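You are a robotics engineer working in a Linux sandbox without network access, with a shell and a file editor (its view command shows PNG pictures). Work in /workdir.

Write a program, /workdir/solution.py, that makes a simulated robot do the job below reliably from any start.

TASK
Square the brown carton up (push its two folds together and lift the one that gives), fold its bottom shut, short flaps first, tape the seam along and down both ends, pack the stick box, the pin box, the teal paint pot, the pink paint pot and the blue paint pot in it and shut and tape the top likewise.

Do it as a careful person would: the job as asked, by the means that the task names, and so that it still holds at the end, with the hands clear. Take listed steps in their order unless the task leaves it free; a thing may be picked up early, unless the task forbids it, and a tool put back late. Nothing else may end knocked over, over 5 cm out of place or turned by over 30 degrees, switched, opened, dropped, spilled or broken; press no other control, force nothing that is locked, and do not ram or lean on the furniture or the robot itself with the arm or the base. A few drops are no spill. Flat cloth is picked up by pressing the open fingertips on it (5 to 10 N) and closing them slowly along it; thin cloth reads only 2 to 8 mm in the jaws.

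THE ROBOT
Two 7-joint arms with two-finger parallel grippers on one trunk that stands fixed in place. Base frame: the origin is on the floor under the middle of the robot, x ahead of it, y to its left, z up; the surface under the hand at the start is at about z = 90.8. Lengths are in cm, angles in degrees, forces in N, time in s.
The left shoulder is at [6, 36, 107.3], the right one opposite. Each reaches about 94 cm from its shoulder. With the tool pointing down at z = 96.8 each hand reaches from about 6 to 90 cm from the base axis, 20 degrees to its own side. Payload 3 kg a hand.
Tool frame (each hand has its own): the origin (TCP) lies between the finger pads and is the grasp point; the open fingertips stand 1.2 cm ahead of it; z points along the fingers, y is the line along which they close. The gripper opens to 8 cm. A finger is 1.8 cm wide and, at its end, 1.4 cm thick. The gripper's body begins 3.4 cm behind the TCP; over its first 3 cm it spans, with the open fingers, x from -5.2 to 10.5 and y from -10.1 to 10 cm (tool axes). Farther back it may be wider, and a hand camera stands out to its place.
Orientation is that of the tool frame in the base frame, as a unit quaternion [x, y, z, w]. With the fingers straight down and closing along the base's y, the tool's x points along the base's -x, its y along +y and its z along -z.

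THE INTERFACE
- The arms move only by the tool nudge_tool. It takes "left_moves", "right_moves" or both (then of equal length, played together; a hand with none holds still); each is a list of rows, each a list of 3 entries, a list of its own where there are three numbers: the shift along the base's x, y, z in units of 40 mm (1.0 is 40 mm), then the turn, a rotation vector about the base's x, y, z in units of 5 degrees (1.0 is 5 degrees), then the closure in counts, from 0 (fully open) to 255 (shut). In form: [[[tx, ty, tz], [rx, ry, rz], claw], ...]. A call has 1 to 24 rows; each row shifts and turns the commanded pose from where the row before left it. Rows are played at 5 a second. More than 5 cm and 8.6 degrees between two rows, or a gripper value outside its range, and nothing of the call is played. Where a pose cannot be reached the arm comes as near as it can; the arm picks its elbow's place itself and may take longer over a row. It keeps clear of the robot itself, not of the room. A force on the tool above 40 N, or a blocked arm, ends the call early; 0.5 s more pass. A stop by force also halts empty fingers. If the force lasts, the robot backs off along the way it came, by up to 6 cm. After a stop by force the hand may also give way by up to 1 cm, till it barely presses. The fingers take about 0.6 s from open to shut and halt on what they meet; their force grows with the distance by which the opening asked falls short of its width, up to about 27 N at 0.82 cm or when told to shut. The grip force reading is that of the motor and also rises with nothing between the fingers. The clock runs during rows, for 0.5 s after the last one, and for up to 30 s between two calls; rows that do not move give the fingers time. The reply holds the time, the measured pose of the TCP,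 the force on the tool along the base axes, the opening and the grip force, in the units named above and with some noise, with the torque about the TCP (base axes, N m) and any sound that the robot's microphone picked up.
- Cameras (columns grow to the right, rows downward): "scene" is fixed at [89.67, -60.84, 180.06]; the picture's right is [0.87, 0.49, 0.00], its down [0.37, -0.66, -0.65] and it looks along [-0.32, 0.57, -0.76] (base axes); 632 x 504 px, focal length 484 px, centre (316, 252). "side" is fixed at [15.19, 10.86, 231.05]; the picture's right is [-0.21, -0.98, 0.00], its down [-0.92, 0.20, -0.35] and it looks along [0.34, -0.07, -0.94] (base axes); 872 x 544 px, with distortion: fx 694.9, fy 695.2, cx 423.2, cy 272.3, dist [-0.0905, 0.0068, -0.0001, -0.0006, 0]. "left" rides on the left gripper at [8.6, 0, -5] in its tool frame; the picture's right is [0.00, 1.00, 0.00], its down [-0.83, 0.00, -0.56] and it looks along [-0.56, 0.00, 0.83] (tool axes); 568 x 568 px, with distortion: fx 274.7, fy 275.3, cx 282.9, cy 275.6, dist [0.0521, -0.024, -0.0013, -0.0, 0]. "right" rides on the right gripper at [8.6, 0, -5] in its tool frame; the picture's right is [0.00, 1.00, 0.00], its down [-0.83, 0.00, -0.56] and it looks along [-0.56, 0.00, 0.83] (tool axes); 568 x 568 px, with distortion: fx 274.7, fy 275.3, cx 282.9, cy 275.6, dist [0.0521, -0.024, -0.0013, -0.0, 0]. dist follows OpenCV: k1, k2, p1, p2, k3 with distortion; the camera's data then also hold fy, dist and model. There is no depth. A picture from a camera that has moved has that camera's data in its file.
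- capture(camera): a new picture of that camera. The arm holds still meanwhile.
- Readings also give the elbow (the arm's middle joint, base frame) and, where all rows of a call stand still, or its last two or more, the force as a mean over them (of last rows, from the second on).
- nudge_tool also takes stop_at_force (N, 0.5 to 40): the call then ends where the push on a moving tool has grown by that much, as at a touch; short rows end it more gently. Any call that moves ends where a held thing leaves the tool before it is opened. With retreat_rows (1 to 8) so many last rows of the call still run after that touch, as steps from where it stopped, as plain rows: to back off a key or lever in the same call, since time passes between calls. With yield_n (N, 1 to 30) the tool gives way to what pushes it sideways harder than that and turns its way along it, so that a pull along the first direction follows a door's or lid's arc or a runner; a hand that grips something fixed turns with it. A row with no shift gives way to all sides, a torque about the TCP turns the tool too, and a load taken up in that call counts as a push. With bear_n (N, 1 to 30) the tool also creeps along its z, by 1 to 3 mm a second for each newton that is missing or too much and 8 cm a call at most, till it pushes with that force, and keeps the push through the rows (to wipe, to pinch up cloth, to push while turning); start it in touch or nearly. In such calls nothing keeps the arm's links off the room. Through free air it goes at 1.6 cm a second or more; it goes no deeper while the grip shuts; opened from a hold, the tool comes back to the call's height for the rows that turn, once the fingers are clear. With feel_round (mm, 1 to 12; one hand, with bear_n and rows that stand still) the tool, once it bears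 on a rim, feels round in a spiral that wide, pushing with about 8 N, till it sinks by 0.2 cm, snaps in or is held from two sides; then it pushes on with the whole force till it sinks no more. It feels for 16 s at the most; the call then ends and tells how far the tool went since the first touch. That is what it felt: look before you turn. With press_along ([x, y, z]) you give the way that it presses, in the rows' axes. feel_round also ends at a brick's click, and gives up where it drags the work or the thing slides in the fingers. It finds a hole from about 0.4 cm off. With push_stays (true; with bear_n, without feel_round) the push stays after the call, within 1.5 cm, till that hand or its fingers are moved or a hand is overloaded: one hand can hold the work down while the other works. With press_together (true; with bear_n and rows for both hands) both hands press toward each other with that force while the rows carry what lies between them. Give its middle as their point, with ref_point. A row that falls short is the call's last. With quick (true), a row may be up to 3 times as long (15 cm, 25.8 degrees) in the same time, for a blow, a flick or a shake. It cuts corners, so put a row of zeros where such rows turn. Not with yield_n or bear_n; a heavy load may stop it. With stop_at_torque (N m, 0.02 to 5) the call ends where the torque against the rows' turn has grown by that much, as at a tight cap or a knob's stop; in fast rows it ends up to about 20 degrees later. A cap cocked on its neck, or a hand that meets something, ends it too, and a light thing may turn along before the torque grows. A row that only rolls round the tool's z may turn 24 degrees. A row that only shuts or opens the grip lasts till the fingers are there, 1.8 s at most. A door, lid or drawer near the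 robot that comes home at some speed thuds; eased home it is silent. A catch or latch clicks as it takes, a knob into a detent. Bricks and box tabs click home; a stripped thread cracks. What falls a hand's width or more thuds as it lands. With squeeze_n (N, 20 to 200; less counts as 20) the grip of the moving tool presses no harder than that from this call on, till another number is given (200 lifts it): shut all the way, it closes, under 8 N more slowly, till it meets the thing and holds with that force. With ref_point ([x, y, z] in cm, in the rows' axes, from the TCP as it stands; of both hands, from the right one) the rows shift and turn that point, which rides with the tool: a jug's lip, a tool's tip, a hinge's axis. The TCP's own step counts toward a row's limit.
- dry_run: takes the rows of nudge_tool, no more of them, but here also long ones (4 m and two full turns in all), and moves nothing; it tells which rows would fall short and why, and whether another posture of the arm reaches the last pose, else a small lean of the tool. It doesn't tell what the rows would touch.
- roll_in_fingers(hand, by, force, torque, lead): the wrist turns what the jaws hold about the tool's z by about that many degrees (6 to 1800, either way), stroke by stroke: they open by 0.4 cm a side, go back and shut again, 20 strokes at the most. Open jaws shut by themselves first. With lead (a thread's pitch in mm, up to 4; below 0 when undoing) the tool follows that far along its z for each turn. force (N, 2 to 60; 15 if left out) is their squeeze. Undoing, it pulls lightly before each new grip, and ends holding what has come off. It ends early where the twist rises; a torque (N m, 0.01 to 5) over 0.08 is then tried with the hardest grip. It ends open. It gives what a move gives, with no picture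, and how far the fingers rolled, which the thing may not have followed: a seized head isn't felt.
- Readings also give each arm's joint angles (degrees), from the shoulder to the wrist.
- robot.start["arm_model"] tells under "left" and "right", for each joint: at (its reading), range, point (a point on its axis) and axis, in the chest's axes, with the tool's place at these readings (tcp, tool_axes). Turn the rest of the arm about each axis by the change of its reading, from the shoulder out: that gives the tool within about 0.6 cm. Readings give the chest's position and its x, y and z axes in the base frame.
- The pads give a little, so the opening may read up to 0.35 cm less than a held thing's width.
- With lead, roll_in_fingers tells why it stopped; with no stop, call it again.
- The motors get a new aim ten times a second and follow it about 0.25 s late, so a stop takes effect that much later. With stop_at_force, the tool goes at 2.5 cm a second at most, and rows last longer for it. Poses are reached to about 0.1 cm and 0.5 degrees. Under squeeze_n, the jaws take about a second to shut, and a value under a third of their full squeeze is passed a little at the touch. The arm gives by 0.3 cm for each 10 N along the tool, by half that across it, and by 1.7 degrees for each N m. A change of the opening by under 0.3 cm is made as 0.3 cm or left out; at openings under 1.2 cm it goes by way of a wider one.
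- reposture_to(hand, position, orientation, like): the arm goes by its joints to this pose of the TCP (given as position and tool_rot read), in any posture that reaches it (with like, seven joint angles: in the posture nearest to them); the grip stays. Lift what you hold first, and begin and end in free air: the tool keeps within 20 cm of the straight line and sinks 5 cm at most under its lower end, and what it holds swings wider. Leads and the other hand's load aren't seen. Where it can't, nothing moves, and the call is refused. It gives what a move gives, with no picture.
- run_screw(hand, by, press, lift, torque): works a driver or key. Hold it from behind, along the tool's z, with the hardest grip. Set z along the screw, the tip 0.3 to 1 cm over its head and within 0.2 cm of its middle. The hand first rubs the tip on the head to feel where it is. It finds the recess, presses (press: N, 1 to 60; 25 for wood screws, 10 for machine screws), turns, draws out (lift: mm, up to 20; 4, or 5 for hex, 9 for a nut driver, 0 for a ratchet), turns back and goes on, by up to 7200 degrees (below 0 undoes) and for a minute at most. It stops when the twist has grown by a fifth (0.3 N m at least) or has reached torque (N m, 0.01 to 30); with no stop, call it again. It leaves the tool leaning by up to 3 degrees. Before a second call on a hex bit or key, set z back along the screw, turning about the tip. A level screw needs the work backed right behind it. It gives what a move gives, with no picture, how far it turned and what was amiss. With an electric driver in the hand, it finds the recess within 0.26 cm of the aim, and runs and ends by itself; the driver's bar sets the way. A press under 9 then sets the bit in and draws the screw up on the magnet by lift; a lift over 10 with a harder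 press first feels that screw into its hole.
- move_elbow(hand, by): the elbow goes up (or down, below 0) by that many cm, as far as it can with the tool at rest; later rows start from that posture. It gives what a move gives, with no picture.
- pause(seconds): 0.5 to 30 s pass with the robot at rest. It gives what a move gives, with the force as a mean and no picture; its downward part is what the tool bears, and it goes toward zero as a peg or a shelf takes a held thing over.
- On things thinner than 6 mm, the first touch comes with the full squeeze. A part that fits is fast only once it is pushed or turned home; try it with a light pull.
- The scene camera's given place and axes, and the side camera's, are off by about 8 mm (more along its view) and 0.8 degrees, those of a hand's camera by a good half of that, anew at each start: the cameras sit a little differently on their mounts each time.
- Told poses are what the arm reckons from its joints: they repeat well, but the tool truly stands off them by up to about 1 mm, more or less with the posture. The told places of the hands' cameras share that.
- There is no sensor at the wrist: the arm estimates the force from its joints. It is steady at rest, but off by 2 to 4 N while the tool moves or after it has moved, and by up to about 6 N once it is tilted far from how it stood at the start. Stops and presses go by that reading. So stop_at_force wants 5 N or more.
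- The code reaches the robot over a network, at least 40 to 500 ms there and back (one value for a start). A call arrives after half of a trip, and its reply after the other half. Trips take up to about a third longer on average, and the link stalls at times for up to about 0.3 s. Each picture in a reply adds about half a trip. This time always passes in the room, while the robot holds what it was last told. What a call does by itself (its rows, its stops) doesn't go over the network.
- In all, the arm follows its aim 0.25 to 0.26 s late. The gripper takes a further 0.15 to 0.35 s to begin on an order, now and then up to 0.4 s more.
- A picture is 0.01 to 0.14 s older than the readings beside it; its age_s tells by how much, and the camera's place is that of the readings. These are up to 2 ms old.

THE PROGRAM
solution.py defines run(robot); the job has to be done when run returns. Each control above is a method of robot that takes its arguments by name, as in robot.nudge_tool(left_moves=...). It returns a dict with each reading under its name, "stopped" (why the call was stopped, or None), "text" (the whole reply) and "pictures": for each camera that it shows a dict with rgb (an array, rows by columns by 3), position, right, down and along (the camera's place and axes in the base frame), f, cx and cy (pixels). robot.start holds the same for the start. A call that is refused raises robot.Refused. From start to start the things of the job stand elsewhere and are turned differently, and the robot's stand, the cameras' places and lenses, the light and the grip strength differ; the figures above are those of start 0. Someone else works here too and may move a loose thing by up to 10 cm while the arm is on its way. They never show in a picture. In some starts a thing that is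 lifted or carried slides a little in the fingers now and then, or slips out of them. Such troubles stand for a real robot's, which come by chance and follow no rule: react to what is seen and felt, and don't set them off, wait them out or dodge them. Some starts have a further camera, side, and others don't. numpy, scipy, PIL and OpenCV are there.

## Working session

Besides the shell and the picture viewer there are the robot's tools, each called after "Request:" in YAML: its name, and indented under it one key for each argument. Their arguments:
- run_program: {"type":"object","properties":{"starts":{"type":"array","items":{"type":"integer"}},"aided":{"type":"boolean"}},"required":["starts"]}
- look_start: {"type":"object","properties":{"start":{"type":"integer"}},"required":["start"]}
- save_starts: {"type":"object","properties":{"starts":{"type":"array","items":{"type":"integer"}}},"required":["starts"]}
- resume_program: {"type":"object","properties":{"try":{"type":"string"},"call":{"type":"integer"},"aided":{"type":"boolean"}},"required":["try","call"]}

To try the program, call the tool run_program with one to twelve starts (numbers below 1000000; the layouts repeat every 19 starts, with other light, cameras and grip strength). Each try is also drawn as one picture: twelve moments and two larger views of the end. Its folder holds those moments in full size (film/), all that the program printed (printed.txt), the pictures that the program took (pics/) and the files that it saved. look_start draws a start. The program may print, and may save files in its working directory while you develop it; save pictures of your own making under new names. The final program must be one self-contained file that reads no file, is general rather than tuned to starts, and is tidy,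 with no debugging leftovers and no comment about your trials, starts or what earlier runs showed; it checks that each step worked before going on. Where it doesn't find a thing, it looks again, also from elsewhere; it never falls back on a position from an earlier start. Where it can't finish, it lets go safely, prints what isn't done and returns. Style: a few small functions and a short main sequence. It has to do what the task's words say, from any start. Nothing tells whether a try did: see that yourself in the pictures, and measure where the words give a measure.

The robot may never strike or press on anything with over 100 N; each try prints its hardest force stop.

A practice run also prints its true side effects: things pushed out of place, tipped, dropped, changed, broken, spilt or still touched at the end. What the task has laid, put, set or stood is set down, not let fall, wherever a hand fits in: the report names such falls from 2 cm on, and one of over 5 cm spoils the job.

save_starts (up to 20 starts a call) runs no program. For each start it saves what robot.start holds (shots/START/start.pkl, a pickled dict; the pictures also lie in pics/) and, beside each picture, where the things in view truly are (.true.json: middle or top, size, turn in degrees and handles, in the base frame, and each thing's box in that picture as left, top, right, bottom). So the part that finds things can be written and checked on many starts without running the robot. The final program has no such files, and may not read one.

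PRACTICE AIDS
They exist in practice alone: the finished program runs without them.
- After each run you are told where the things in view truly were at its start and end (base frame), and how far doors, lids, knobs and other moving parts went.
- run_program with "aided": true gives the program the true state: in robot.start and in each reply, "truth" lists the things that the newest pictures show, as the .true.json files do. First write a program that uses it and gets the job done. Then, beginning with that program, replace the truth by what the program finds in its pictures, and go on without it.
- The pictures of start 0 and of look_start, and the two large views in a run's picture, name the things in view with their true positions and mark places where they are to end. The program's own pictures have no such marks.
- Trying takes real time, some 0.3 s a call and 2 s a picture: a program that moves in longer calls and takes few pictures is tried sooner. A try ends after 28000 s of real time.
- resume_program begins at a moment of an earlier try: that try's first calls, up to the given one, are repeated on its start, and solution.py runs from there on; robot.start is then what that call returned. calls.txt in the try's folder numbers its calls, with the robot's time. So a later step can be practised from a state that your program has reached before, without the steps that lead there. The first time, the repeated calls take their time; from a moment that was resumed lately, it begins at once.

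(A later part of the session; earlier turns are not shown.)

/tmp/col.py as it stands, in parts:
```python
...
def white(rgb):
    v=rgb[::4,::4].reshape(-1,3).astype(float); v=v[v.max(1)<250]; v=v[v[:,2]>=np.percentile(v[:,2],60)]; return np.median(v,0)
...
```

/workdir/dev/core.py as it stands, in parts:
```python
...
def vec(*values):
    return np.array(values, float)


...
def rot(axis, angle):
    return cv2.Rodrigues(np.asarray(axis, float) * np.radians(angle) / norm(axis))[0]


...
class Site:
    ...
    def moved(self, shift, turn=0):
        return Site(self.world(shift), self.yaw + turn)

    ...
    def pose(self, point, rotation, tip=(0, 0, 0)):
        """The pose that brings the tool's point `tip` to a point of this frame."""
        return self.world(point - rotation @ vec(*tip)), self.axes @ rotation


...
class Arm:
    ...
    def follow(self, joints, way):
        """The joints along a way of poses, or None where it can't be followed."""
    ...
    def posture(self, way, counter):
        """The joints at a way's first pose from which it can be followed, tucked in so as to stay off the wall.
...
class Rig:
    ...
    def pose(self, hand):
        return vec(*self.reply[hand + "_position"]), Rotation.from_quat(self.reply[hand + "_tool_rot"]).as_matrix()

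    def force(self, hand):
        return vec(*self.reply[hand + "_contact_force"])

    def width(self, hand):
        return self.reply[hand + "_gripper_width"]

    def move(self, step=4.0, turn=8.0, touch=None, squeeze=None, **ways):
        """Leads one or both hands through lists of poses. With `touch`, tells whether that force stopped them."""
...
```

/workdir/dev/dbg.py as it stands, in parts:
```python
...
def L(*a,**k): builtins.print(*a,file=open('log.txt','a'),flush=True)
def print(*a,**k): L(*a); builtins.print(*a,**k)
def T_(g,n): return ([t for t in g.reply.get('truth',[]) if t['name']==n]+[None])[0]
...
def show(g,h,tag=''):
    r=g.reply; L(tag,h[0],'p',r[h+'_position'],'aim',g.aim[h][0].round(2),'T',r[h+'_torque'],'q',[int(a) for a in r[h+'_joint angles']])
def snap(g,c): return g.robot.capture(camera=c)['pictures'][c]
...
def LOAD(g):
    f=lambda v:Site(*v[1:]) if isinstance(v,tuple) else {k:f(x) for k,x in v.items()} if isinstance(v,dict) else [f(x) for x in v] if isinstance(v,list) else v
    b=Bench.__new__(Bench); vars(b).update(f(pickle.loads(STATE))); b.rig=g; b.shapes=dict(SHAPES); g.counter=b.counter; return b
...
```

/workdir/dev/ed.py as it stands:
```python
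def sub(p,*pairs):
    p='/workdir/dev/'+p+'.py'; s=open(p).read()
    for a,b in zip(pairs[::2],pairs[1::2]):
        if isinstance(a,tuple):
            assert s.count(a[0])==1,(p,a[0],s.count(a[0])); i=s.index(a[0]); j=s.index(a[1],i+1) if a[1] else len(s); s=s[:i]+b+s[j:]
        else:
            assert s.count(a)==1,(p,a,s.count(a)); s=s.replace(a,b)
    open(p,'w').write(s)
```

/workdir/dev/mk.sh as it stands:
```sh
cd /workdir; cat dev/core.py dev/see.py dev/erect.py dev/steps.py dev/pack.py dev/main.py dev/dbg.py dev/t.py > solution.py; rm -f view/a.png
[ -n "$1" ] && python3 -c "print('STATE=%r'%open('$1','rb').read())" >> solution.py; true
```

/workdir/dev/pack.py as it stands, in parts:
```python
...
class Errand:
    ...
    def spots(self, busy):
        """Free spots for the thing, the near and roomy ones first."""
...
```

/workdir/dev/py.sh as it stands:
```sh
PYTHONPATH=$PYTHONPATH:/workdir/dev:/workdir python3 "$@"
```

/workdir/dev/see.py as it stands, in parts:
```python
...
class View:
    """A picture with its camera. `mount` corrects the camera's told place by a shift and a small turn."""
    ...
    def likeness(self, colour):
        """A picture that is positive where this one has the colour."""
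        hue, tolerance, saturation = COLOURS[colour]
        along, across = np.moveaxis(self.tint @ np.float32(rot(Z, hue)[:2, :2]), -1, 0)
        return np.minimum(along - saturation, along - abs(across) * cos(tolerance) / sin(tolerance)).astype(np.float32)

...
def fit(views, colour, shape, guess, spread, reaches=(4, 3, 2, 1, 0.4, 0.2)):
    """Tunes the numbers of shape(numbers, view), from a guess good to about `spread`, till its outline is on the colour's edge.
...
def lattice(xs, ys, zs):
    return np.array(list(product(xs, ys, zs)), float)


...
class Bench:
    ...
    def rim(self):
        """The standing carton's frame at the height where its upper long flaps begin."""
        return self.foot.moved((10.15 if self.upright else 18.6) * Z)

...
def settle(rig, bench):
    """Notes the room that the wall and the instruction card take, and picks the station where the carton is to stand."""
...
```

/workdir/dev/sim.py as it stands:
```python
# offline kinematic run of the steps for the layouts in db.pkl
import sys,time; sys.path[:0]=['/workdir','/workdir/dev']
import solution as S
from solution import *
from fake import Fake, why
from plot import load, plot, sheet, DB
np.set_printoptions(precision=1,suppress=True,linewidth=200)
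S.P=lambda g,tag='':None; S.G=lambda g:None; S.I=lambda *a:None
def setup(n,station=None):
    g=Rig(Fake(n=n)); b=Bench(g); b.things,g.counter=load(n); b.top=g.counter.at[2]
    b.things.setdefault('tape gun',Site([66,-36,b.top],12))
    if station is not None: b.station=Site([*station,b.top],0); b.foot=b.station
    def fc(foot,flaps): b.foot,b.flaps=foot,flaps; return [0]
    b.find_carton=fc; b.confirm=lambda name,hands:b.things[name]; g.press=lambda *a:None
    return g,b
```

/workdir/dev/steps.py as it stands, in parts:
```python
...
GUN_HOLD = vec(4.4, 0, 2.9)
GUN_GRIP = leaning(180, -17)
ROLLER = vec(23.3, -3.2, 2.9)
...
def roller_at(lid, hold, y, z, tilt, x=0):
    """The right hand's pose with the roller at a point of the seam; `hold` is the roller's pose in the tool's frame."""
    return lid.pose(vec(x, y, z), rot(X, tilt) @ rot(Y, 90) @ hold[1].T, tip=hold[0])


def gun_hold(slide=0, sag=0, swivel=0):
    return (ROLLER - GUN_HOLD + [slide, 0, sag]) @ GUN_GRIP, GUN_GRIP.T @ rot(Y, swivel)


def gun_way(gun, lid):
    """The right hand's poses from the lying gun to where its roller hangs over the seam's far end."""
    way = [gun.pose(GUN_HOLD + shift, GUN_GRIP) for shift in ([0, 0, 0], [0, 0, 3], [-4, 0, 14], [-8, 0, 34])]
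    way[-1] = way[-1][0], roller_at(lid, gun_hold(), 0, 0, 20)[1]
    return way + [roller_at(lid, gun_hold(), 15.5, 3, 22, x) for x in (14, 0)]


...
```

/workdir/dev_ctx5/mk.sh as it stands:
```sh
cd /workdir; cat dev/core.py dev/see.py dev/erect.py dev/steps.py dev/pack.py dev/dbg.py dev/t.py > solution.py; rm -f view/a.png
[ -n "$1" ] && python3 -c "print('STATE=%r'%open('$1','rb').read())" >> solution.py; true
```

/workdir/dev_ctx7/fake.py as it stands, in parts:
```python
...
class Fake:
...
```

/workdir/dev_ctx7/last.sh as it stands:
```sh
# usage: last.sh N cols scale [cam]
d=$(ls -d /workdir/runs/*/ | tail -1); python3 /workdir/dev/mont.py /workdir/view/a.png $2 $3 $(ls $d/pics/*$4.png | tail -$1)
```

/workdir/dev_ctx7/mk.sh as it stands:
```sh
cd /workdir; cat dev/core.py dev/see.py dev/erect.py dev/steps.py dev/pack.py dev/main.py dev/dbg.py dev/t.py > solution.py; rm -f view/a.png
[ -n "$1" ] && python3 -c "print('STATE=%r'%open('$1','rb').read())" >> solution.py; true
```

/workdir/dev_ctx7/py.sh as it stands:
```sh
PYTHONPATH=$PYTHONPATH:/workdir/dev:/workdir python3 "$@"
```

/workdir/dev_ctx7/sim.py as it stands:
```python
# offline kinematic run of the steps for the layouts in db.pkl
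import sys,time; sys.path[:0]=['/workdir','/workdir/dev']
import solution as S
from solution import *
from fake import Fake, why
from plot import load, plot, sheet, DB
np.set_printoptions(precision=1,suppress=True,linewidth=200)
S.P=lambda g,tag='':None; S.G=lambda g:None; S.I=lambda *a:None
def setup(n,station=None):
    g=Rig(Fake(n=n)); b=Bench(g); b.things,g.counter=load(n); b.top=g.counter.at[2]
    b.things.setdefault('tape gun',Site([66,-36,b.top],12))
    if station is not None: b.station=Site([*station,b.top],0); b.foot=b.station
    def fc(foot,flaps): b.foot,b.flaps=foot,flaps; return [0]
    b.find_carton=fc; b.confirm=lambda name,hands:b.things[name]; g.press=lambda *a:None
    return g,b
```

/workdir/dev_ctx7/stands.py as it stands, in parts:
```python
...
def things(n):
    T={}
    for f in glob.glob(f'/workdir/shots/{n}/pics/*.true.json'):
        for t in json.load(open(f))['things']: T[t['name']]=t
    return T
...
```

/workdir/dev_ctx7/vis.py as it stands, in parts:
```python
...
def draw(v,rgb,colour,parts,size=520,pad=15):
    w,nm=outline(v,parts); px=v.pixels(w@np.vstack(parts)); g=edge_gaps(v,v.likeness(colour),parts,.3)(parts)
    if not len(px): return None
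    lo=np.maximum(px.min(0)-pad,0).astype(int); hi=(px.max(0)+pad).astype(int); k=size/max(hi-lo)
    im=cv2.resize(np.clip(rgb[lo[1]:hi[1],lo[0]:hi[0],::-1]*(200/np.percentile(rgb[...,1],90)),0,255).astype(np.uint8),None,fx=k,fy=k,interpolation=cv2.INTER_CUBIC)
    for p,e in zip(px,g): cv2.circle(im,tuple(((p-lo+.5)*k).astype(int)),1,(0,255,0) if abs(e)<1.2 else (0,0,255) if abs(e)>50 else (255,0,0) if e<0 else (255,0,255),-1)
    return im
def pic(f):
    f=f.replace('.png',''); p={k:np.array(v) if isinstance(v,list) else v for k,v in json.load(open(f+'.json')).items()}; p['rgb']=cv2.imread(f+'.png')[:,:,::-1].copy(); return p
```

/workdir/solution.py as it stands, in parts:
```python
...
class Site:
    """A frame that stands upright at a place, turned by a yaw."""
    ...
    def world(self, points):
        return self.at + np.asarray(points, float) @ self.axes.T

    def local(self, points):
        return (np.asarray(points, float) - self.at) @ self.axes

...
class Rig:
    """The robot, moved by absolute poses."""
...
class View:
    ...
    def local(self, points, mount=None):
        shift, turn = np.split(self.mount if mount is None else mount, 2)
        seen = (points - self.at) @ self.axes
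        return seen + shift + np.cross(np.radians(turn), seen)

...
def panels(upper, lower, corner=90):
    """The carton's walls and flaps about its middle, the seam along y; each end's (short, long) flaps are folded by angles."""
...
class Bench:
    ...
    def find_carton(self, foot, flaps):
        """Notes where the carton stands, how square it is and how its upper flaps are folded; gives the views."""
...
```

```bash
cd /workdir && cat > /tmp/k.py <<'E'
from sim import *
for n in (0,1,5,9,12,17,44,50,64):
    g,b=setup(n); S.settle(g,b); b.foot=b.station.moved(0*Z,80); arm=g.arm['right']; out=[]
    for b.upright in (0,1):
        lid=b.rim().moved(.35*Z,-180); gun=b.things['tape gun']; h=gun_hold()
        for T in (60,75,85):
            w=gun_way(gun,lid); way=[(w[0][0]+[-4,0,22],w[0][1]),*w]+[roller_at(lid,h,*s) for s in ((12,-4,13),(5.8,.7,8),(-12.3,0,58),(-15,0,T),(-12.4,-4.4,T),(-16,-4,T-10),(-24,3,20,10))]
            q=arm.posture(way,g.counter)[0]
            if q is None: out.append((T,None)); continue
            t=arm.follow(q,way[:-2]); out.append((T,t[-1].round().astype(int).tolist()))
    print(n,b.station.at[:2],*out,sep=' ')
print(arm.low,arm.high)
E
sh dev/py.sh /tmp/k.py; grep -n " 370.0 \| 373.1 \| 1109.6 " runs/071_start112/calls.txt; sed -n '158,176p' runs/071_start112/log.txt | cut -c1-170
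```

```text
0 [66. -4.] (60, [13, -35, 31, 151, 133, 40, -6]) (75, [8, -38, 40, 158, 149, 46, -29]) (85, [4, -38, 47, 162, 158, 53, -44]) (60, [11, -26, 33, 156, 144, 46, -23]) (75, [7, -24, 41, 161, 157, 55, -47]) (85, None)
1 [66.  4.] (60, [23, -21, 29, 138, 143, 28, -20]) (75, [16, -23, 38, 144, 159, 36, -45]) (85, None) (60, [24, -13, 27, 143, 154, 37, -35]) (75, None) (85, None)
5 [66.  -2.9] (60, [17, -32, 28, 149, 134, 37, -9]) (75, [12, -35, 37, 156, 150, 44, -33]) (85, [8, -34, 44, 160, 159, 51, -48]) (60, [16, -24, 29, 154, 145, 44, -26]) (75, [11, -22, 38, 159, 158, 53, -50]) (85, None)
9 [66.7  4. ] (60, [17, -20, 34, 138, 144, 31, -20]) (75, [10, -22, 43, 145, 159, 39, -45]) (85, None) (60, [17, -12, 33, 143, 154, 39, -36]) (75, None) (85, None)
12 [66.  -1.8] (60, [19, -30, 27, 148, 137, 35, -13]) (75, [14, -31, 36, 154, 153, 43, -37]) (85, None) (60, [19, -21, 27, 152, 148, 43, -30]) (75, None) (85, None)
17 [67.4 -4. ] (60, [9, -34, 32, 150, 132, 41, -6]) (75, [5, -36, 40, 156, 147, 47, -29]) (85, [2, -36, 47, 160, 156, 54, -44]) (60, [8, -25, 34, 154, 142, 47, -22]) (75, [3, -23, 43, 160, 155, 56, -46]) (85, None)
44 [66.  -2.8] (60, [21, -31, 24, 149, 135, 35, -12]) (75, [16, -33, 33, 155, 151, 42, -36]) (85, [12, -32, 40, 159, 159, 50, -51]) (60, [21, -22, 24, 153, 146, 43, -28]) (75, [16, -20, 32, 159, 158, 53, -52]) (85, None)
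50 [68. -4.] (60, [7, -34, 33, 149, 130, 42, -4]) (75, [4, -37, 41, 155, 145, 47, -27]) (85, [0, -37, 47, 159, 155, 54, -42]) (60, [5, -25, 36, 153, 141, 47, -20]) (75, [1, -24, 44, 159, 154, 55, -44]) (85, None)
64 [66. -4.] (60, [16, -34, 28, 151, 133, 38, -8]) (75, [11, -37, 37, 157, 149, 45, -31]) (85, [7, -36, 43, 161, 158, 52, -46]) (60, [15, -25, 29, 155, 144, 45, -24]) (75, [11, -23, 37, 161, 157, 54, -49]) (85, None)
[-160.  -95. -160.   28. -160.  -29. -205.] [160.  95. 160. 170. 160. 175. 115.]
155:155 370.0 s nudge_tool
156:156 373.1 s nudge_tool
457:457 1109.6 s nudge_tool
  see tape gun [ 78.  -39.1  14.4] 0.66 err [ 0.07 -0.17]
roller [ 0.03 -1.1   2.68] 0.71 1053.3  (66.8, -12.0, 96.8, 169.0, 90) [2.8, -0.9, 16.2] [-3.2, -1.8, -4.5] 7.82 2.21  l[-0.11, -0.29, 0.98]
      gun [0.05 0.   2.65] tool [-4.7  1.7  1.7] [82.8, -5.8, 119.8] 93 [-3.2 -1.8 -4.5]
(15.5, -4.3, 13) 1056.7  (66.8, -12.0, 96.8, 169.0, 90) [2.1, -0.1, 16.4] [-2.9, -0.2, -2.0] 7.82 2.21  l[-0.11, -0.29, 0.98]
       0 21.4
(11.5, -0.8, 22) 1066.5  (66.8, -12.0, 96.8, 169.0, 90) [2.1, -0.1, 16.5] [1.2, -0.2, -1.6] 7.82 2.35 rip l[-0.11, -0.29, 0.98]
       2 21.2
(10.9, 1.6, 22) 1070.1  (66.8, -12.0, 96.8, 169.0, 90) [2.7, -0.4, 15.9] [-2.3, -0.4, -1.8] 7.85 2.21  l[-0.11, -0.29, 0.98]
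       0 20.9
lid 102.28 1071.9  (66.8, -12.0, 96.8, 169.0, 90) [3.2, -0.8, 15.9] [-2.3, -1.0, 6.8] 7.85 2.21  l[-0.11, -0.29, 0.97] r[-0.22, 0.04, 0.51]
(5.8, 0.7, 8) 1077.0  (66.8, -12.0, 96.8, 169.0, 90) [2.7, -0.4, 16.1] [-2.2, 0.3, 8.1] 7.85 2.21 rip, rip, rip l[-0.11, -0.29, 0.97] r[-0.22, -0.16, 0.65]
       3 21.1
(-12.3, 0.1, 58) 1109.6  (66.8, -12.0, 96.8, 169.0, 90) [2.5, -1.2, 15.0] [-3.5, -0.1, 1.9] 7.99 2.23  l[0.03, -0.02, 0.83]
       8 20.8
(-14.6, -1.1, 60) 1112.7  (66.8, -12.0, 96.8, 169.0, 90) [2.4, -1.2, 15.3] [-2.8, -0.4, -4.6] 7.99 2.21  l[0.03, -0.02, 0.83]
       0 21.0
(-12.4, -4.4, 60) 1118.0  (66.8, -12.0, 96.8, 169.0, 90) [2.0, -1.1, 16.2] [-7.1, 0.0, -3.2] 7.99 2.4 rip l[0.02, -0.02, 0.83]
       1 21.4
(-24, 3, 20, 10) 1121.5  (66.8, -12.0, 96.8, 169.0, 90) [2.5, 0.6, 16.2] [-2.7, 1.2, -3.3] 7.99 2.35 snap l[0.03, -0.01, 0.83]
```

```bash
cd /workdir && cat >> dev/dbg.py <<'E'
def G2(g):
    t=T_(g,'blue tape gun'); p,R=g.pose('right')
    if t and t.get('handles'):
        c,h=(GUN_GRIP@R.T@(v-p)+GUN_HOLD for v in(t['centre'],t['handles'][0])); d=c-h
        L('      handle',h.round(2),'pry %.1f swivel %.1f'%(np.degrees(np.arctan2(d[1],d[0]))-10.4,np.degrees(np.arctan2(-(c[2]-2.9),c[0]-4.4))),t['tilt'],t['yaw'])
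E
cat > dev/t.py <<'E'
def main(g):
    b=LOAD(g); lid=b.rim().moved(.35*Z,-180); lid.at[2]=110.55; hold=gun_hold(.19,-1.33,1.47); T=72
    def roll(*spots, step=0.25):
        g.heard = ""
        g.move(right=[roller_at(lid, hold, *spot) for spot in spots], step=step, turn=2.6 * step)
        L(spots[-1],g.force('right'),g.width('right'),g.heard); G2(g)
    g.aim['right']=roller_at(lid,hold,-12.3,.1,58); G2(g)
    roll((-13.8, 0.3, 60), (-15, 0, 66), (-14.6, -1.1, T), step=0.4)
    for s in ((-13.4,-1.1),(-12.4,-1.1),(-12.4,-2.2),(-12.4,-3.3),(-12.4,-4.4)): roll((*s,T))
    show(g,'right'); snap(g,'scene')
    roll((-16, -4, 60), (-24, 3, 20, 10), step=1.5)
E
sh dev/mk.sh runs/071_start112/fold_shut0.pkl
```

```text
(no output)
```

Request:
resume_program:
  try: "071_start112"
  call: 155
  aided: true

```text
start 112: the program ran to its end; ended at 387 s after 8 calls; force stops 0; side effects: kit carton back bottom is still touched; kit gun is still touched; picture: runs/073_start112/film.png
truly, at the start (base frame, cm): brown carton middle [69.0, 10.4, 91.7], turned -80.0 degrees; stick box middle [86.8, 32.7, 92.9], turned 10.0 degrees; brown carton inside top [64.6, 9.7, 100.4], turned -80.0 degrees; pin box middle [66.4, 30.1, 93.3], turned -73.0 degrees; teal paint pot middle [82.3, 43.2, 93.5], turned -18.0 degrees; pink paint pot middle [67.5, 44.5, 93.5], turned -82.0 degrees; blue paint pot middle [66.8, -23.6, 93.5], turned -92.0 degrees; brown carton back bottom flap middle [62.8, -7.9, 92.7], turned to 0.0 degrees (shut 90.0, open 0.0); brown carton right bottom flap middle [63.8, -11.3, 92.0], turned to -0.0 degrees (shut 90.0, open 0.0); brown carton left bottom flap middle [59.6, 12.3, 92.4], turned to 0.0 degrees (shut 90.0,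 open 0.0); brown carton left wall middle [68.4, 13.9, 92.4], turned to 2.0 degrees (shut 90.0, open 0.0); brown carton front bottom flap middle [59.8, 8.8, 91.7], turned to 0.0 degrees (shut 90.0, open 0.0); brown carton back wall middle [72.0, -6.3, 92.7], turned to 178.0 degrees (shut 90.0, open 0.0); brown carton left top flap middle [77.3, 15.5, 92.4], turned to 0.0 degrees (shut 90.0, open 0.0)
truly, at the end (base frame, cm): brown carton middle [66.4, -11.9, 105.2], turned -11.0 degrees; stick box middle [86.8, 32.7, 92.9], turned 10.0 degrees; brown carton inside top [68.1, -3.4, 109.6], turned -11.0 degrees; pin box middle [71.9, 36.1, 93.3], turned -68.0 degrees; teal paint pot middle [82.3, 43.2, 93.5], turned -18.0 degrees; pink paint pot middle [67.5, 44.5, 93.5], turned -82.0 degrees; blue paint pot middle [66.8, -23.6, 93.5], turned -92.0 degrees; brown carton back bottom flap middle [69.4, 0.8, 110.2], turned to 90.3 degrees (shut 90.0, open 0.0); brown carton back wall middle [70.2, 5.0, 105.2], turned to 91.5 degrees (shut 90.0, open 0.0); blue tape gun middle [43.0, -10.7, 128.2], turned -17.0 degrees; brown carton left bottom flap middle [60.6, -2.0, 109.9], turned to 90.0 degrees (shut 90.0, open 0.0); brown carton right bottom flap middle [76.0, -4.9, 109.9], turned to 90.0 degrees (shut 90.0, open 0.0); brown carton front bottom flap middle [67.2, -7.7, 110.2], turned to 90.2 degrees (shut 90.0, open 0.0); brown carton left wall middle [56.3, -1.1, 105.2], turned to 88.5 degrees (shut 90.0, open 0.0); brown carton right wall middle [80.2, -5.8, 105.2], turned to 88.5 degrees (shut 90.0, open 0.0); brown carton back top flap middle [70.2, 4.9, 95.8], turned to 1.9 degrees (shut 90.0, open 0.0)
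truly, parts that move: brown carton back bottom flap turns from 90 (shut) to 0 (open) degrees: 0 at the start, -0.3 to 90.3 on the way, 90.3 at the end; brown carton right bottom flap turns from 90 (shut) to 0 (open) degrees: -0 at the start, -0.2 to 129.7 on the way, 90 at the end; brown carton left bottom flap turns from 90 (shut) to 0 (open) degrees: 0 at the start, -1.1 to 128.2 on the way, 90 at the end; brown carton left wall turns from 90 (shut) to 0 (open) degrees: 2 at the start, 2 to 94 on the way, 88.5 at the end; brown carton front bottom flap turns from 90 (shut) to 0 (open) degrees: 0 at the start, 0 to 90.3 on the way, 90.2 at the end; brown carton back wall turns from 90 (shut) to 0 (open) degrees: 178 at the start, 86 to 178 on the way, 91.5 at the end; brown carton left top flap turns from 90 (shut) to 0 (open) degrees: 0 at the start, 0 to 0 on the way, 0 at the end; brown carton front top flap turns from 90 (shut) to 0 (open) degrees: 0 at the start, 0 to 3 on the way, 2.9 at the end
```

```bash
cd /workdir && cat $(ls -d runs/*/ | tail -1)log.txt | cut -c1-200
```

```text
      handle [ 0.14 -0.21  2.94] pry 2.5 swivel 2.5 90 -8.0
(-14.6, -1.1, 72) [-3.2  0.4 -1.7] 2.21 
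      handle [0.2  0.09 2.98] pry -0.7 swivel 2.9 90 -9.0
(-13.4, -1.1, 72) [-8.9  0.8 -4. ] 2.35 rip
      handle [0.14 0.35 2.87] pry -4.8 swivel 0.3 91 -10.0
(-12.4, -1.1, 72) [-9.7  0.8 -1.7] 2.52 
      handle [0.28 0.61 2.82] pry -9.1 swivel -1.4 91 -12.0
(-12.4, -2.2, 72) [-8.3 -0.2 -2.7] 2.52 
      handle [0.34 0.7  2.73] pry -9.9 swivel -0.8 91 -12.0
(-12.4, -3.3, 72) [-8.3 -0.2 -3.4] 2.52 
      handle [0.35 0.7  2.77] pry -9.3 swivel -1.2 91 -12.0
(-12.4, -4.4, 72) [-5.5  0.2 -0.5] 2.52 
      handle [0.33 0.68 2.78] pry -9.4 swivel -1.2 91 -12.0
 r p [39.44, 0.3, 115.44] aim [ 39.71   0.38 115.1 ] T [-0.1, 1.13, -0.09] q [7, -35, 35, 154, 140, 44, -22]
(-24, 3, 20, 10) [-2.6  1.1 -3. ] 2.4 snap
      handle [0.34 0.44 2.82] pry -5.8 swivel -0.4 88 -17.0
```

```bash
cd /workdir && grep -h -A1 "^roller" runs/06[67]_*/log.txt runs/071_*/log.txt | grep -v "^--" | paste - - | sed -E 's/^(roller \[[^]]*\] [0-9.]+).*gun (\[[^]]*\]) tool \[[^]]*\] \[[^]]*\] ([0-9]+).*/\1 \2 \3/'; sed -n '/^def fit/,/^# ---/p' dev/see.py; sed -n 44,45p runs/071_start112/log.txt | cut -c1-200
```

```text
roller [0.24 0.01 2.  ] 0.87 274.3 ftf=3 [1.0, -0.3, 16.0] [-0.3, -1.4, -6.3] 7.89 2.2  l[-0.15, -0.19, 1.07]	      gun [ 0.42 -0.    2.85]
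roller [ 0.25 -0.01  0.92] 0.92 928.6  [-2.0, -3.5, 17.8] [-1.5, -2.4, -6.3] 7.9 2.2  l[-0.13, -0.35, 1.13]	      gun [ 0.33 -0.    2.85]
roller [-0.06 -0.11  0.72] 0.94 417.2 rw=88 [-1.4, 0.0, 17.8] [1.9, -3.2, -5.1] 7.92 2.2  l[-0.12, -0.11, 1.11]	      gun [ 0.18 -0.03  2.8 ]
roller [ 0.19 -0.37  0.09] 0.86 419.8 ftf=3 [1.3, -1.9, 17.8] [-0.7, 0.3, -4.9] 7.78 2.21  l[-0.08, -0.12, 1.21]	      gun [0.21 0.05 2.73]
roller [ 0.27 -0.61  0.44] 0.77 1014.3  [0.9, -1.6, 17.0] [-0.9, 1.3, -6.5] 7.78 2.21  l[-0.05, -0.12, 1.26]	      gun [ 0.24 -0.02  2.54]
roller [0.35 0.3  3.23] 0.78 292.5  [0.2, 0.1, 17.1] [1.2, 1.7, -5.5] 7.91 2.2  l[-0.07, -0.11, 1.13]	      gun [0.5  0.08 3.02]
roller [0.31 0.32 3.2 ] 0.78 913.1  [2.3, 1.5, 18.8] [2.5, 2.8, -5.4] 7.93 2.2  l[-0.13, -0.28, 1.09]	      gun [0.49 0.04 2.95]
roller [ 0.35  0.22 -2.3 ] 0.79 268.6  [1.7, -0.2, 16.5] [5.0, -4.3, -1.2] 7.87 2.2  l[-0.11, -0.12, 0.88]	      gun [ 0.26 -0.01  2.92]
roller [0.31 0.23 2.52] 0.79 899.3  [0.7, -0.4, 16.3] [4.5, -4.4, 0.6] 7.91 2.2  l[-0.08, -0.21, 0.96]	      gun [0.3  0.03 2.94]
roller [ 0.13 -2.52  4.19] 0.83 321.6  [-0.5, 0.2, 18.5] [-0.3, 1.4, -3.0] 7.88 2.21  l[-0.1, -0.06, 1.15]	      gun [0.4  0.02 2.15]
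roller [0.19 0.16 1.03] 0.70 341.6 rw=88 [-0.2, -0.3, 17.3] [0.3, -2.0, -3.5] 7.85 2.2  l[-0.05, -0.14, 1.02]	      gun [ 0.34 -0.05  2.94]
roller [0.35 0.24 2.38] 0.67 979.5  (64.8, -10.9, 95.4, 169.0, 90) [-2.0, 1.1, 17.0] [0.9, -1.5, -4.3] 7.88 2.2  l[-0.07, -0.25, 1.09]	      gun [ 0.43 -0.01  2.88]
roller [0.18 0.18 1.65] 0.72 324.2  [-1.2, 0.2, 18.2] [-1.9, 1.5, -5.5] 7.87 2.2  l[-0.12, -0.11, 0.99]	      gun [0.18 0.02 2.85]
roller [-0.    0.21  2.1 ] 0.80 1014.8  [-1.4, -0.8, 17.8] [-1.6, -1.3, -5.3] 7.9 2.2  l[-0.02, -0.17, 1.0]	      gun [ 0.12 -0.01  2.86]
roller [-0.19  0.11 -0.14] 1.00 419.0  [-0.9, 1.5, 18.3] [1.6, -1.6, -6.9] 7.91 2.2  l[-0.11, -0.13, 1.18]	      gun [0.16 0.05 2.9 ]
roller [ 0.11 -0.42  0.65] 0.66 [0.21 0.01 2.74] 92
roller [ 0.04 -0.23  2.17] 0.82 [0.07 0.01 2.82] 91
roller [-0.16  0.    2.95] 0.85 [-0.05  0.04  2.82] 90
roller [ 0.01 -0.27  0.38] 0.83 [0.14 0.05 2.64] 91
roller [-0.06  0.15  0.17] 0.92 [-0.04 -0.02  2.8 ] 90
roller [ 0.17 -2.09  3.85] 0.72 [ 0.25 -0.05  2.26] 96
roller [0.23 0.02 1.52] 0.80 [ 0.2  -0.02  2.75] 90
roller [-0.12  0.15 -1.3 ] 0.78 [ 0.05 -0.    2.95] 90
roller [-0.34  0.05 -1.68] 0.75 [0.05 0.02 2.86] 90
roller [-0.31 -0.05 -0.27] 0.94 [-0.02 -0.04  2.82] 90
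roller [-0.56  0.04 -1.36] 0.81 [-0.06 -0.01  2.79] 90
roller [ 0.19 -1.33  1.47] 0.74 [0.11 0.03 2.45] 94
roller [ 0.26 -1.5   1.87] 0.65 [ 0.15 -0.03  2.48] 94
roller [ 0.03 -1.1   2.68] 0.71 [0.05 0.   2.65] 93
roller [-0.01 -1.22  1.85] 0.71 [-0.01 -0.02  2.47] 93
roller [ 0.25 -0.32 -1.35] 0.73 [ 0.23 -0.01  2.69] 91
roller [ 0.07 -1.51  4.14] 0.78 [0.21 0.05 2.44] 95
roller [-0.07 -1.92  3.78] 0.76 [ 0.18 -0.02  2.22] 96
def fit(views, colour, shape, guess, spread, reaches=(4, 3, 2, 1, 0.4, 0.2)):
    """Tunes the numbers of shape(numbers, view), from a guess good to about `spread`, till its outline is on the colour's edge.

    Also gives the share of the outline that is.
    """
    numbers, likenesses = vec(*guess), [view.likeness(colour) for view in views]
    for reach in reaches:
        gaps = [edge_gaps(view, likeness, shape(numbers, view), reach) for view, likeness in zip(views, likenesses)]

        def misfit(numbers):
            return np.concatenate([gap(shape(numbers, view)) for view, gap in zip(views, gaps)])
        errors = misfit(numbers)
        if len(errors) < 12:
            return numbers, 0
        slopes = np.transpose([misfit(numbers + step / 100) - errors for step in np.diag(spread)]) * 100
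        step = np.zeros(len(numbers))
        for _ in range(6):
            weighted = slopes.T / (1 + ((errors + slopes @ step) / (1 + 4 * reach)) ** 2) ** 2
            step = -np.linalg.solve(weighted @ slopes + 4 * np.eye(len(step)), weighted @ errors + 4 * (numbers - guess) / spread)
        numbers = numbers + step * spread
    return numbers, np.mean(abs(misfit(numbers)) < 2.2)


# ---------------------------------------------------------------- shapes
down 277.2 ftf=3 (66.3, -12.2, 105.2, -11.0, 90) [3.8, 0.6, 17.0] [-2.7, -2.0, 0.8] 7.78 1.25  l[-0.1, -0.16, 1.12]
  see standing [69.1 -3.4 81.  86.9 87.5 94.4] 0.57 true [68.  -3.7] 79.0 88.5
```

```bash
cd /workdir && python3 - <<'E'
import glob,re,numpy as np
np.set_printoptions(precision=1,suppress=True)
for f in sorted(glob.glob('runs/06[67]_*/log.txt')+glob.glob('runs/071_*/log.txt')):
    L=open(f).read().split('\n'); 
    def rd(l):
        m=re.match(r'\s*see standing \[(.*?)\] (\S+) true \[(.*?)\] (\S+) (\S+)',l)
        if not m: return None
        a=np.array(m[1].split(),float); t=np.r_[np.array(m[3].split(),float),float(m[4])%180]; return a[:3],t,float(m[2]),a[3],m[5]
    for i,l in enumerate(L):
        if l.startswith('== turned'): A=rd(L[i-1])
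        if l.startswith('== fold_shut'):
            B=rd(L[i-1])
            if A and B: print(f[9:17],l[12],'turned err',A[0]-A[1],A[2],'moved',B[1]-A[1],'down err',B[0]-B[1],B[2],B[3],B[4])
E
```

```text
start95/ 0 turned err [0.2 0.  0.2] 0.84 moved [ 0.  -0.2 -1. ] down err [ 0.3  0.3 -0.7] 0.7 89.0 88.2
start95/ 1 turned err [-0.2  0.1  0.1] 0.84 moved [ 0.1  0.2 -1. ] down err [-0.3  0.1  0.5] 0.73 91.3 88.4
start97/ 0 turned err [ 0.4  0.1 -0.4] 0.89 moved [ 0.2  0.1 -1. ] down err [ 0.4  0.2 -0.4] 0.76 88.0 87.8
start98/ 0 turned err [ 0.2  0.1 -0.6] 0.87 moved [ 0.8 -0.2 -1. ] down err [ 0.4  0.2 -1.5] 0.79 89.1 88.6
start98/ 1 turned err [-0.2  0.1 -0.4] 0.86 moved [ 0.2  0.2 -1. ] down err [-0.2  0.   0.3] 0.76 91.0 88.5
start99/ 0 turned err [ 0.2  0.1 -0.4] 0.87 moved [ 0.1  0.  -1. ] down err [ 0.2  0.2 -0.8] 0.84 88.9 88.6
start99/ 1 turned err [-0.2  0.2  0.1] 0.86 moved [ 0.2  0.3 -1. ] down err [-0.3  0.   0.5] 0.78 91.1 88.6
start100 0 turned err [ 0.2  0.1 -0.3] 0.81 moved [ 0.1 -0.1 -1. ] down err [ 0.5  0.2 -1.3] 0.74 86.3 88.2
start100 1 turned err [-0.3  0.2  0.1] 0.82 moved [ 0.2  0.3 -1. ] down err [-0.4  0.1  0.3] 0.67 91.0 88.3
start101 0 turned err [ 0.2  0.1 -0.4] 0.86 moved [ 0.1 -0.1 -1. ] down err [ 0.3  0.1 -0.7] 0.78 89.1 88.9
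start102 0 turned err [ 0.4  0.  -0.2] 0.85 moved [-0.5  0.1 -1. ] down err [0.5 0.1 0. ] 0.82 87.0 87.7
start102 1 turned err [-0.2  0.1 -0.1] 0.88 moved [ 0.1  0.3 -1. ] down err [-0.2  0.1  0.5] 0.68 91.4 88.2
start103 0 turned err [ 0.2  0.1 -0.5] 0.84 moved [ 0.  -0.1 -1. ] down err [ 0.4  0.2 -1. ] 0.84 89.0 88.7
start103 1 turned err [-0.1  0.1 -0.4] 0.83 moved [ 0.1  0.1 -1. ] down err [-0.2  0.2 -0.2] 0.71 90.8 88.7
start97/ 0 turned err [ 0.3  0.2 -0.4] 0.89 moved [ 0.1  0.1 -1. ] down err [ 0.3  0.2 -0.7] 0.74 89.3 88.7
start105 0 turned err [ 0.3  0.1 -0.4] 0.83 moved [ 0.1 -0.1 -1. ] down err [ 0.5  0.2 -1.4] 0.73 87.7 88.3
start105 1 turned err [-0.2  0.2 -0.2] 0.82 moved [ 0.2  0.3 -1. ] down err [-0.3  0.1  0.2] 0.76 90.8 88.4
start106 0 turned err [ 0.4  0.1 -0.4] 0.86 moved [-0.6  0.2 -1. ] down err [ 0.5  0.1 -0.4] 0.79 87.8 87.7
start106 1 turned err [-0.2  0.1  0.2] 0.86 moved [ 0.1  0.1 -1. ] down err [-0.2  0.1  0.6] 0.66 91.2 88.3
start108 0 turned err [ 0.4  0.1 -0.3] 0.84 moved [-0.7  0.  -1. ] down err [ 0.5  0.2 -0.9] 0.81 87.2 87.7
start108 1 turned err [-0.2  0.2 -0.2] 0.89 moved [ 0.2  0.3 -1. ] down err [-0.2  0.1  0.3] 0.75 91.5 88.3
start109 0 turned err [0.4 0.1 0.2] 0.85 moved [ 0.1 -0.2 -1. ] down err [ 0.4  0.3 -0.7] 0.76 87.7 88.3
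start109 1 turned err [-0.1  0.1  0.2] 0.84 moved [ 0.1  0.2 -1. ] down err [-0.2  0.1  0.8] 0.75 91.2 88.4
start110 0 turned err [ 0.5  0.1 -0.4] 0.85 moved [ 0.1  0.1 -1. ] down err [ 0.6  0.1 -0.6] 0.77 87.7 88.3
start110 1 turned err [-0.1  0.1  0.2] 0.84 moved [0.  0.2 0. ] down err [0.  0.1 0.1] 0.77 91.1 88.4
start111 0 turned err [ 0.4  0.  -0.1] 0.82 moved [-0.6  0.1 -1. ] down err [ 0.5  0.2 -0.6] 0.73 88.2 87.7
start111 1 turned err [-0.2  0.1 -0.1] 0.9 moved [0.  0.2 0. ] down err [ 0.   0.1 -0.3] 0.79 91.5 88.3
start112 0 turned err [ 0.2  0.2 -0.1] 0.78 moved [ 0.  0. -1.] down err [1.1 0.3 2. ] 0.57 86.9 88.5
start112 1 turned err [-0.3  0.2  0.2] 0.81 moved [ 0.1  0.3 -1. ] down err [-0.2  0.1  0.8] 0.74 90.6 88.4
start113 0 turned err [ 0.3  0.1 -0.1] 0.84 moved [ 0.1  0.  -1. ] down err [ 0.5  0.2 -0.7] 0.74 86.9 88.4
start115 0 turned err [ 0.5  0.  -0.8] 0.86 moved [-0.4  0.  -2. ] down err [ 0.6  0.1 -0.4] 0.86 87.9 87.7
start115 1 turned err [-0.1  0.   0.1] 0.89 moved [ 0.1  0.  -1. ] down err [-0.2  0.   0.1] 0.8 91.8 87.7
```

```bash
cd /workdir && cat > /tmp/e.py <<'E'
from ed import sub
sub('steps', """def gun_hold(slide=0, sag=0, swivel=0):
    return (ROLLER - GUN_HOLD + [slide, 0, sag]) @ GUN_GRIP, GUN_GRIP.T @ rot(Y, swivel)
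""", """def gun_hold(slide=0, swivel=0):
    axes = GUN_GRIP.T @ rot(Y, swivel)
    return axes @ (ROLLER - GUN_HOLD + slide * X), axes
""", 'np.zeros(3), vec(3, 5, 8))', 'np.zeros(2), vec(3, 15))')
E
sh dev/py.sh /tmp/e.py; grep -n " 282\.[0-9] \| 560.0 " runs/071_start112/calls.txt; ls runs/071_start112/pics | grep png | awk -F_ '$1>105 && $1<135' | tr '\n' ' '; ls runs/071_start112/film
```

```text
126:126 282.8 s reposture_to
127:127 282.9 s capture
222:222 560.0 s nudge_tool
112_left.png 113_right.png 127_left.png 128_right.png 00_0s.png
01_51s.png
02_86s.png
03_154s.png
04_226s.png
05_315s.png
06_444s.png
07_625s.png
08_815s.png
09_1008s.png
10_1184s.png
11_1287s.png
```

```bash
cd /workdir && cat dev/vis.py; sed -n '/^class View/,/^def fit/p' dev/see.py | sed -n 1,200p | grep -n "def \|COLOURS" ; cp dev/t_all.py dev/t.py; sh dev/mk.sh; cat > /tmp/v.py <<'E'
from vis import *
import solution as S
from fake import Fake
d='/workdir/runs/071_start112'
S.STATE=open(d+'/turned0.pkl','rb').read(); g=Rig(Fake()); b=LOAD(g)
ims=[]
for f in ('127_left','128_right'):
    c=f.split('_')[1]; p=pic(f'{d}/pics/{f}.png'); v=View(c,p,b.white[c],b.mount[c]); l=v.likeness('carton')
    ims+=[p['rgb'][...,::-1],np.repeat(np.clip(128+l*300,0,255).astype('uint8')[...,None],3,2)]
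cv2.imwrite('/workdir/view/a.png',cv2.resize(np.hstack(ims),None,fx=.55,fy=.55,interpolation=cv2.INTER_AREA))
E
sh dev/py.sh /tmp/v.py
```

```text
import sys,pickle,time,json; sys.path[:0]=['/workdir','/workdir/dev']
from solution import *
from mont import mont
np.set_printoptions(precision=2,suppress=True,linewidth=200)
def draw(v,rgb,colour,parts,size=520,pad=15):
    w,nm=outline(v,parts); px=v.pixels(w@np.vstack(parts)); g=edge_gaps(v,v.likeness(colour),parts,.3)(parts)
    if not len(px): return None
    lo=np.maximum(px.min(0)-pad,0).astype(int); hi=(px.max(0)+pad).astype(int); k=size/max(hi-lo)
    im=cv2.resize(np.clip(rgb[lo[1]:hi[1],lo[0]:hi[0],::-1]*(200/np.percentile(rgb[...,1],90)),0,255).astype(np.uint8),None,fx=k,fy=k,interpolation=cv2.INTER_CUBIC)
    for p,e in zip(px,g): cv2.circle(im,tuple(((p-lo+.5)*k).astype(int)),1,(0,255,0) if abs(e)<1.2 else (0,0,255) if abs(e)>50 else (255,0,0) if e<0 else (255,0,255),-1)
    return im
def pic(f):
    f=f.replace('.png',''); p={k:np.array(v) if isinstance(v,list) else v for k,v in json.load(open(f+'.json')).items()}; p['rgb']=cv2.imread(f+'.png')[:,:,::-1].copy(); return p
4:    def __init__(self, camera, picture, white, mount):
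11:    def local(self, points, mount=None):
16:    def pixels(self, seen):
22:    def shows(self, pixels):
28:    def likeness(self, colour):
30:        hue, tolerance, saturation = COLOURS[colour]
34:    def blobs(self, colour, height):
44:def sample(image, pixels):
48:def outline(view, parts):
68:def edge_gaps(view, likeness, parts, reach):
83:def fit(views, colour, shape, guess, spread, reaches=(4, 3, 2, 1, 0.4, 0.2)):
```

View /workdir/view/a.png

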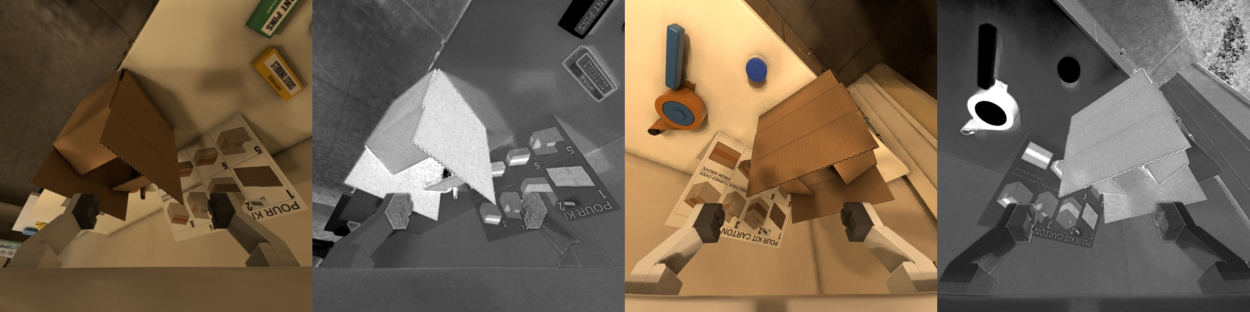

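```bash
cd /workdir && ls runs/071_start112/pics | grep png | awk -F_ '$1>128 && $1<175' | tr '\n' ' '; cat > /tmp/v.py <<'E'
from vis import *
import solution as S, glob
from fake import Fake
d='/workdir/runs/071_start112'
S.STATE=open(d+'/turned0.pkl','rb').read(); g=Rig(Fake()); b=LOAD(g); S.V=lambda b,n,best:builtins.print(best)
ims=[]; vs={}
for f in sorted(f for f in glob.glob(d+'/pics/1[3-9]*.png'))[:2]:
    c=f.split('_')[-1][:-4]; p=pic(f); v=View(c,p,b.white[c],b.mount[c]); vs[c]=v,p
b.view=lambda h:vs[h][0]
b.find_carton(b.foot,(90,90))
for v,p in vs.values():
    l=v.likeness('carton'); parts=v.local(Site([*b.foot.at[:2],b.rim().at[2]-4.95],b.foot.yaw).world(panels(b.flaps,[0,0],b.corner)))
    ims+=[cv2.resize(draw(v,p['rgb'],'carton',parts),(420,420)),cv2.resize(np.repeat(np.clip(128+l*300,0,255).astype('uint8')[...,None],3,2),(420,420))]
cv2.imwrite('/workdir/view/a.png',np.hstack(ims))
E
sh dev/py.sh /tmp/v.py
```

```text
157_left.png 158_right.png 161_right.png 168_left.png (array([69.07, -3.4 , 81.04, 86.92, 87.5 , 94.37]), np.float64(0.5670103092783505))
```

View /workdir/view/a.png

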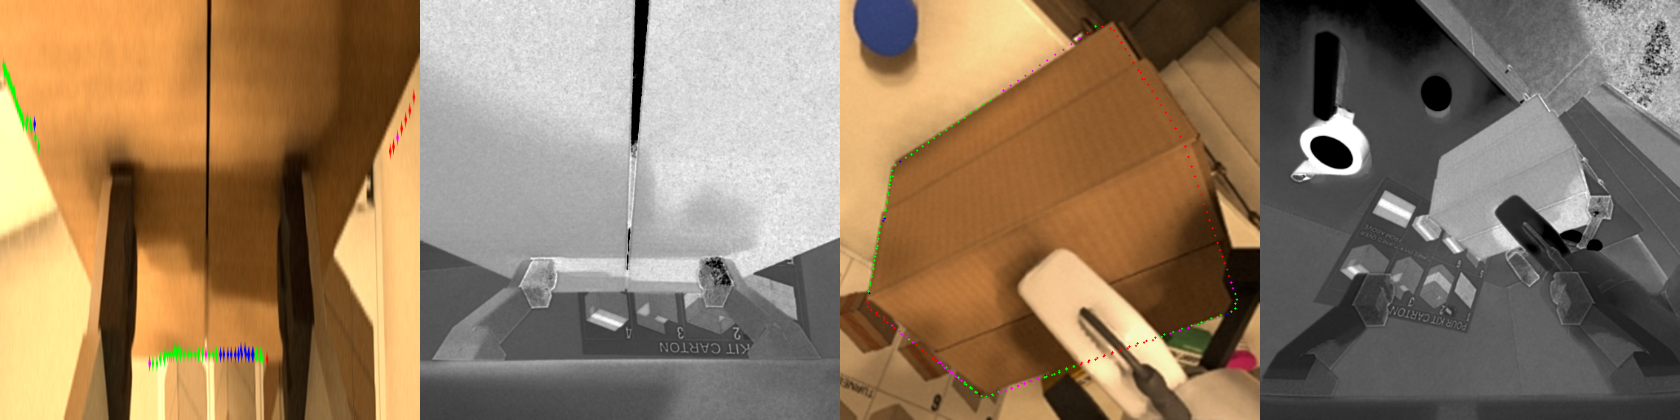

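```bash
cd /workdir && cat > /tmp/e.py <<'E'
from ed import sub
sub('see', """        for shift in lattice((0, -7, 7), (0, -7, 7), (0, -20, 20)):
            if best[1] < 0.6:
                guess = np.r_[shift + [*foot.at[:2], foot.yaw], 90, flaps]
                best = max(best, fit(views, "carton", shape, guess, vec(8, 8, 20, 4, 12, 12)), key=lambda f: f[1])
""", """        for shift in lattice((0, -7, 7), (0, -7, 7), (0, -20, 20)):
            guess = np.r_[shift + [*foot.at[:2], foot.yaw], 90, flaps]
            for reaches in (COARSE, FINE) if best[1] < 0.6 else ():
                best = max(best, fit(views, "carton", shape, guess, vec(8, 8, 20, 4, 12, 12), reaches), key=lambda f: f[1])
""", "spread, reaches=(4, 3, 2, 1, 0.4, 0.2)):", "spread, reaches=COARSE):")
E
sh dev/py.sh /tmp/e.py; sed -n 1,22p dev/see.py
```

```text
# ---------------------------------------------------------------- seeing

# Hue, its tolerance and the least saturation, in the plane of log(red / green) and log(blue / green).
COLOURS = {"carton": (306, 22, 0.17), "tape": (299, 14, 0.56), "tape gun": (133, 20, 0.27),
           "stick box": (282, 17, 0.5), "pin box": (213, 19, 0.22),
           "teal paint pot": (176, 16, 0.35), "pink paint pot": (40, 25, 0.5), "blue paint pot": (110, 16, 0.3)}


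def tints(picture):
    light = np.log(cv2.GaussianBlur(picture["rgb"].astype(np.float32), (0, 0), 0.8) + 6)
    return light[..., ::2] - light[..., 1:2]


def white_of(picture):
    """The tint of the bright surfaces in a picture."""
    usable, blue = picture["rgb"].max(-1) < 250, picture["rgb"][..., 2]
    return np.median(tints(picture)[usable & (blue >= np.percentile(blue[usable], 60))], axis=0)


class View:
```

```bash
cd /workdir && cat > /tmp/e.py <<'E'
from ed import sub
sub('see', """"blue paint pot": (110, 16, 0.3)}
""", """"blue paint pot": (110, 16, 0.3)}
COARSE, FINE = (4, 3, 2, 1, 0.4, 0.2), (1, 1, 0.4, 0.2)  # how far from an outline its edge is sought, round by round
""")
E
sh dev/py.sh /tmp/e.py; sh dev/mk.sh; sh dev/py.sh /tmp/v.py; cat dev/reg.py; grep -n "reaches\|, (.*0.2))" dev/see.py dev/erect.py dev/steps.py dev/pack.py | cut -c1-150
```

```text
(array([68.52, -3.35, 77.59, 87.94, 86.54, 91.33]), np.float64(0.6955017301038062))
# offline regression of the survey on recorded pictures: reg.py globs...
from vis import *
import solution as S, glob
from fake import Fake
S.P=lambda *a:None; S.L=lambda *a,**k:None
for d in [d for a in sys.argv[1:] for d in sorted(glob.glob('/workdir/runs/'+a))]:
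    fs=sorted(f for f in glob.glob(d+'/pics/*.png') if '000_' not in f and f.endswith(('left.png','right.png')))
    f=Fake(n=6); it=iter(fs); log=[]
    f.capture=lambda camera:{'pictures':{camera:pic(next(it))}}
    S.V=lambda b,n,best:log.append((n,best))
    g=Rig(f); b=Bench(g); mv=g.move; spot=[]
    def shift(h,by,**k): spot.append((g.aim[h][0].round(),round(room(hand_points(lifted(g.aim[h],-6),0),b.solids()),1))); mv(**{h:[lifted(g.aim[h],-6)]}); return True
    g.shift=shift; t=time.process_time()
    try: survey(g,b)
    except (Failed,StopIteration) as e: builtins.print('FAIL',e)
    builtins.print(d[14:],'%.0fs'%(time.process_time()-t),' '.join('%s %.2f'%(n[:4],s) for n,(_,s) in log[:-13]+log[-7:]),'gun',b.things['tape gun'].at[:2].round(),round(b.things['tape gun'].yaw),'corner',g.counter.at.round(1),round(g.counter.yaw),*spot[0])
dev/see.py:105:def fit(views, colour, shape, guess, spread, reaches=COARSE):
dev/see.py:111:    for reach in reaches:
dev/see.py:295:            for reaches in (COARSE, FINE) if best[1] < 0.6 else ():
dev/see.py:296:                best = max(best, fit(views, "carton", shape, guess, vec(8, 8, 20, 4, 12, 12), reaches), key=lambda f: f[1])
dev/steps.py:29:    """The left hand's pose as it reaches in across its long flap, with both fingers along the seam."""
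```

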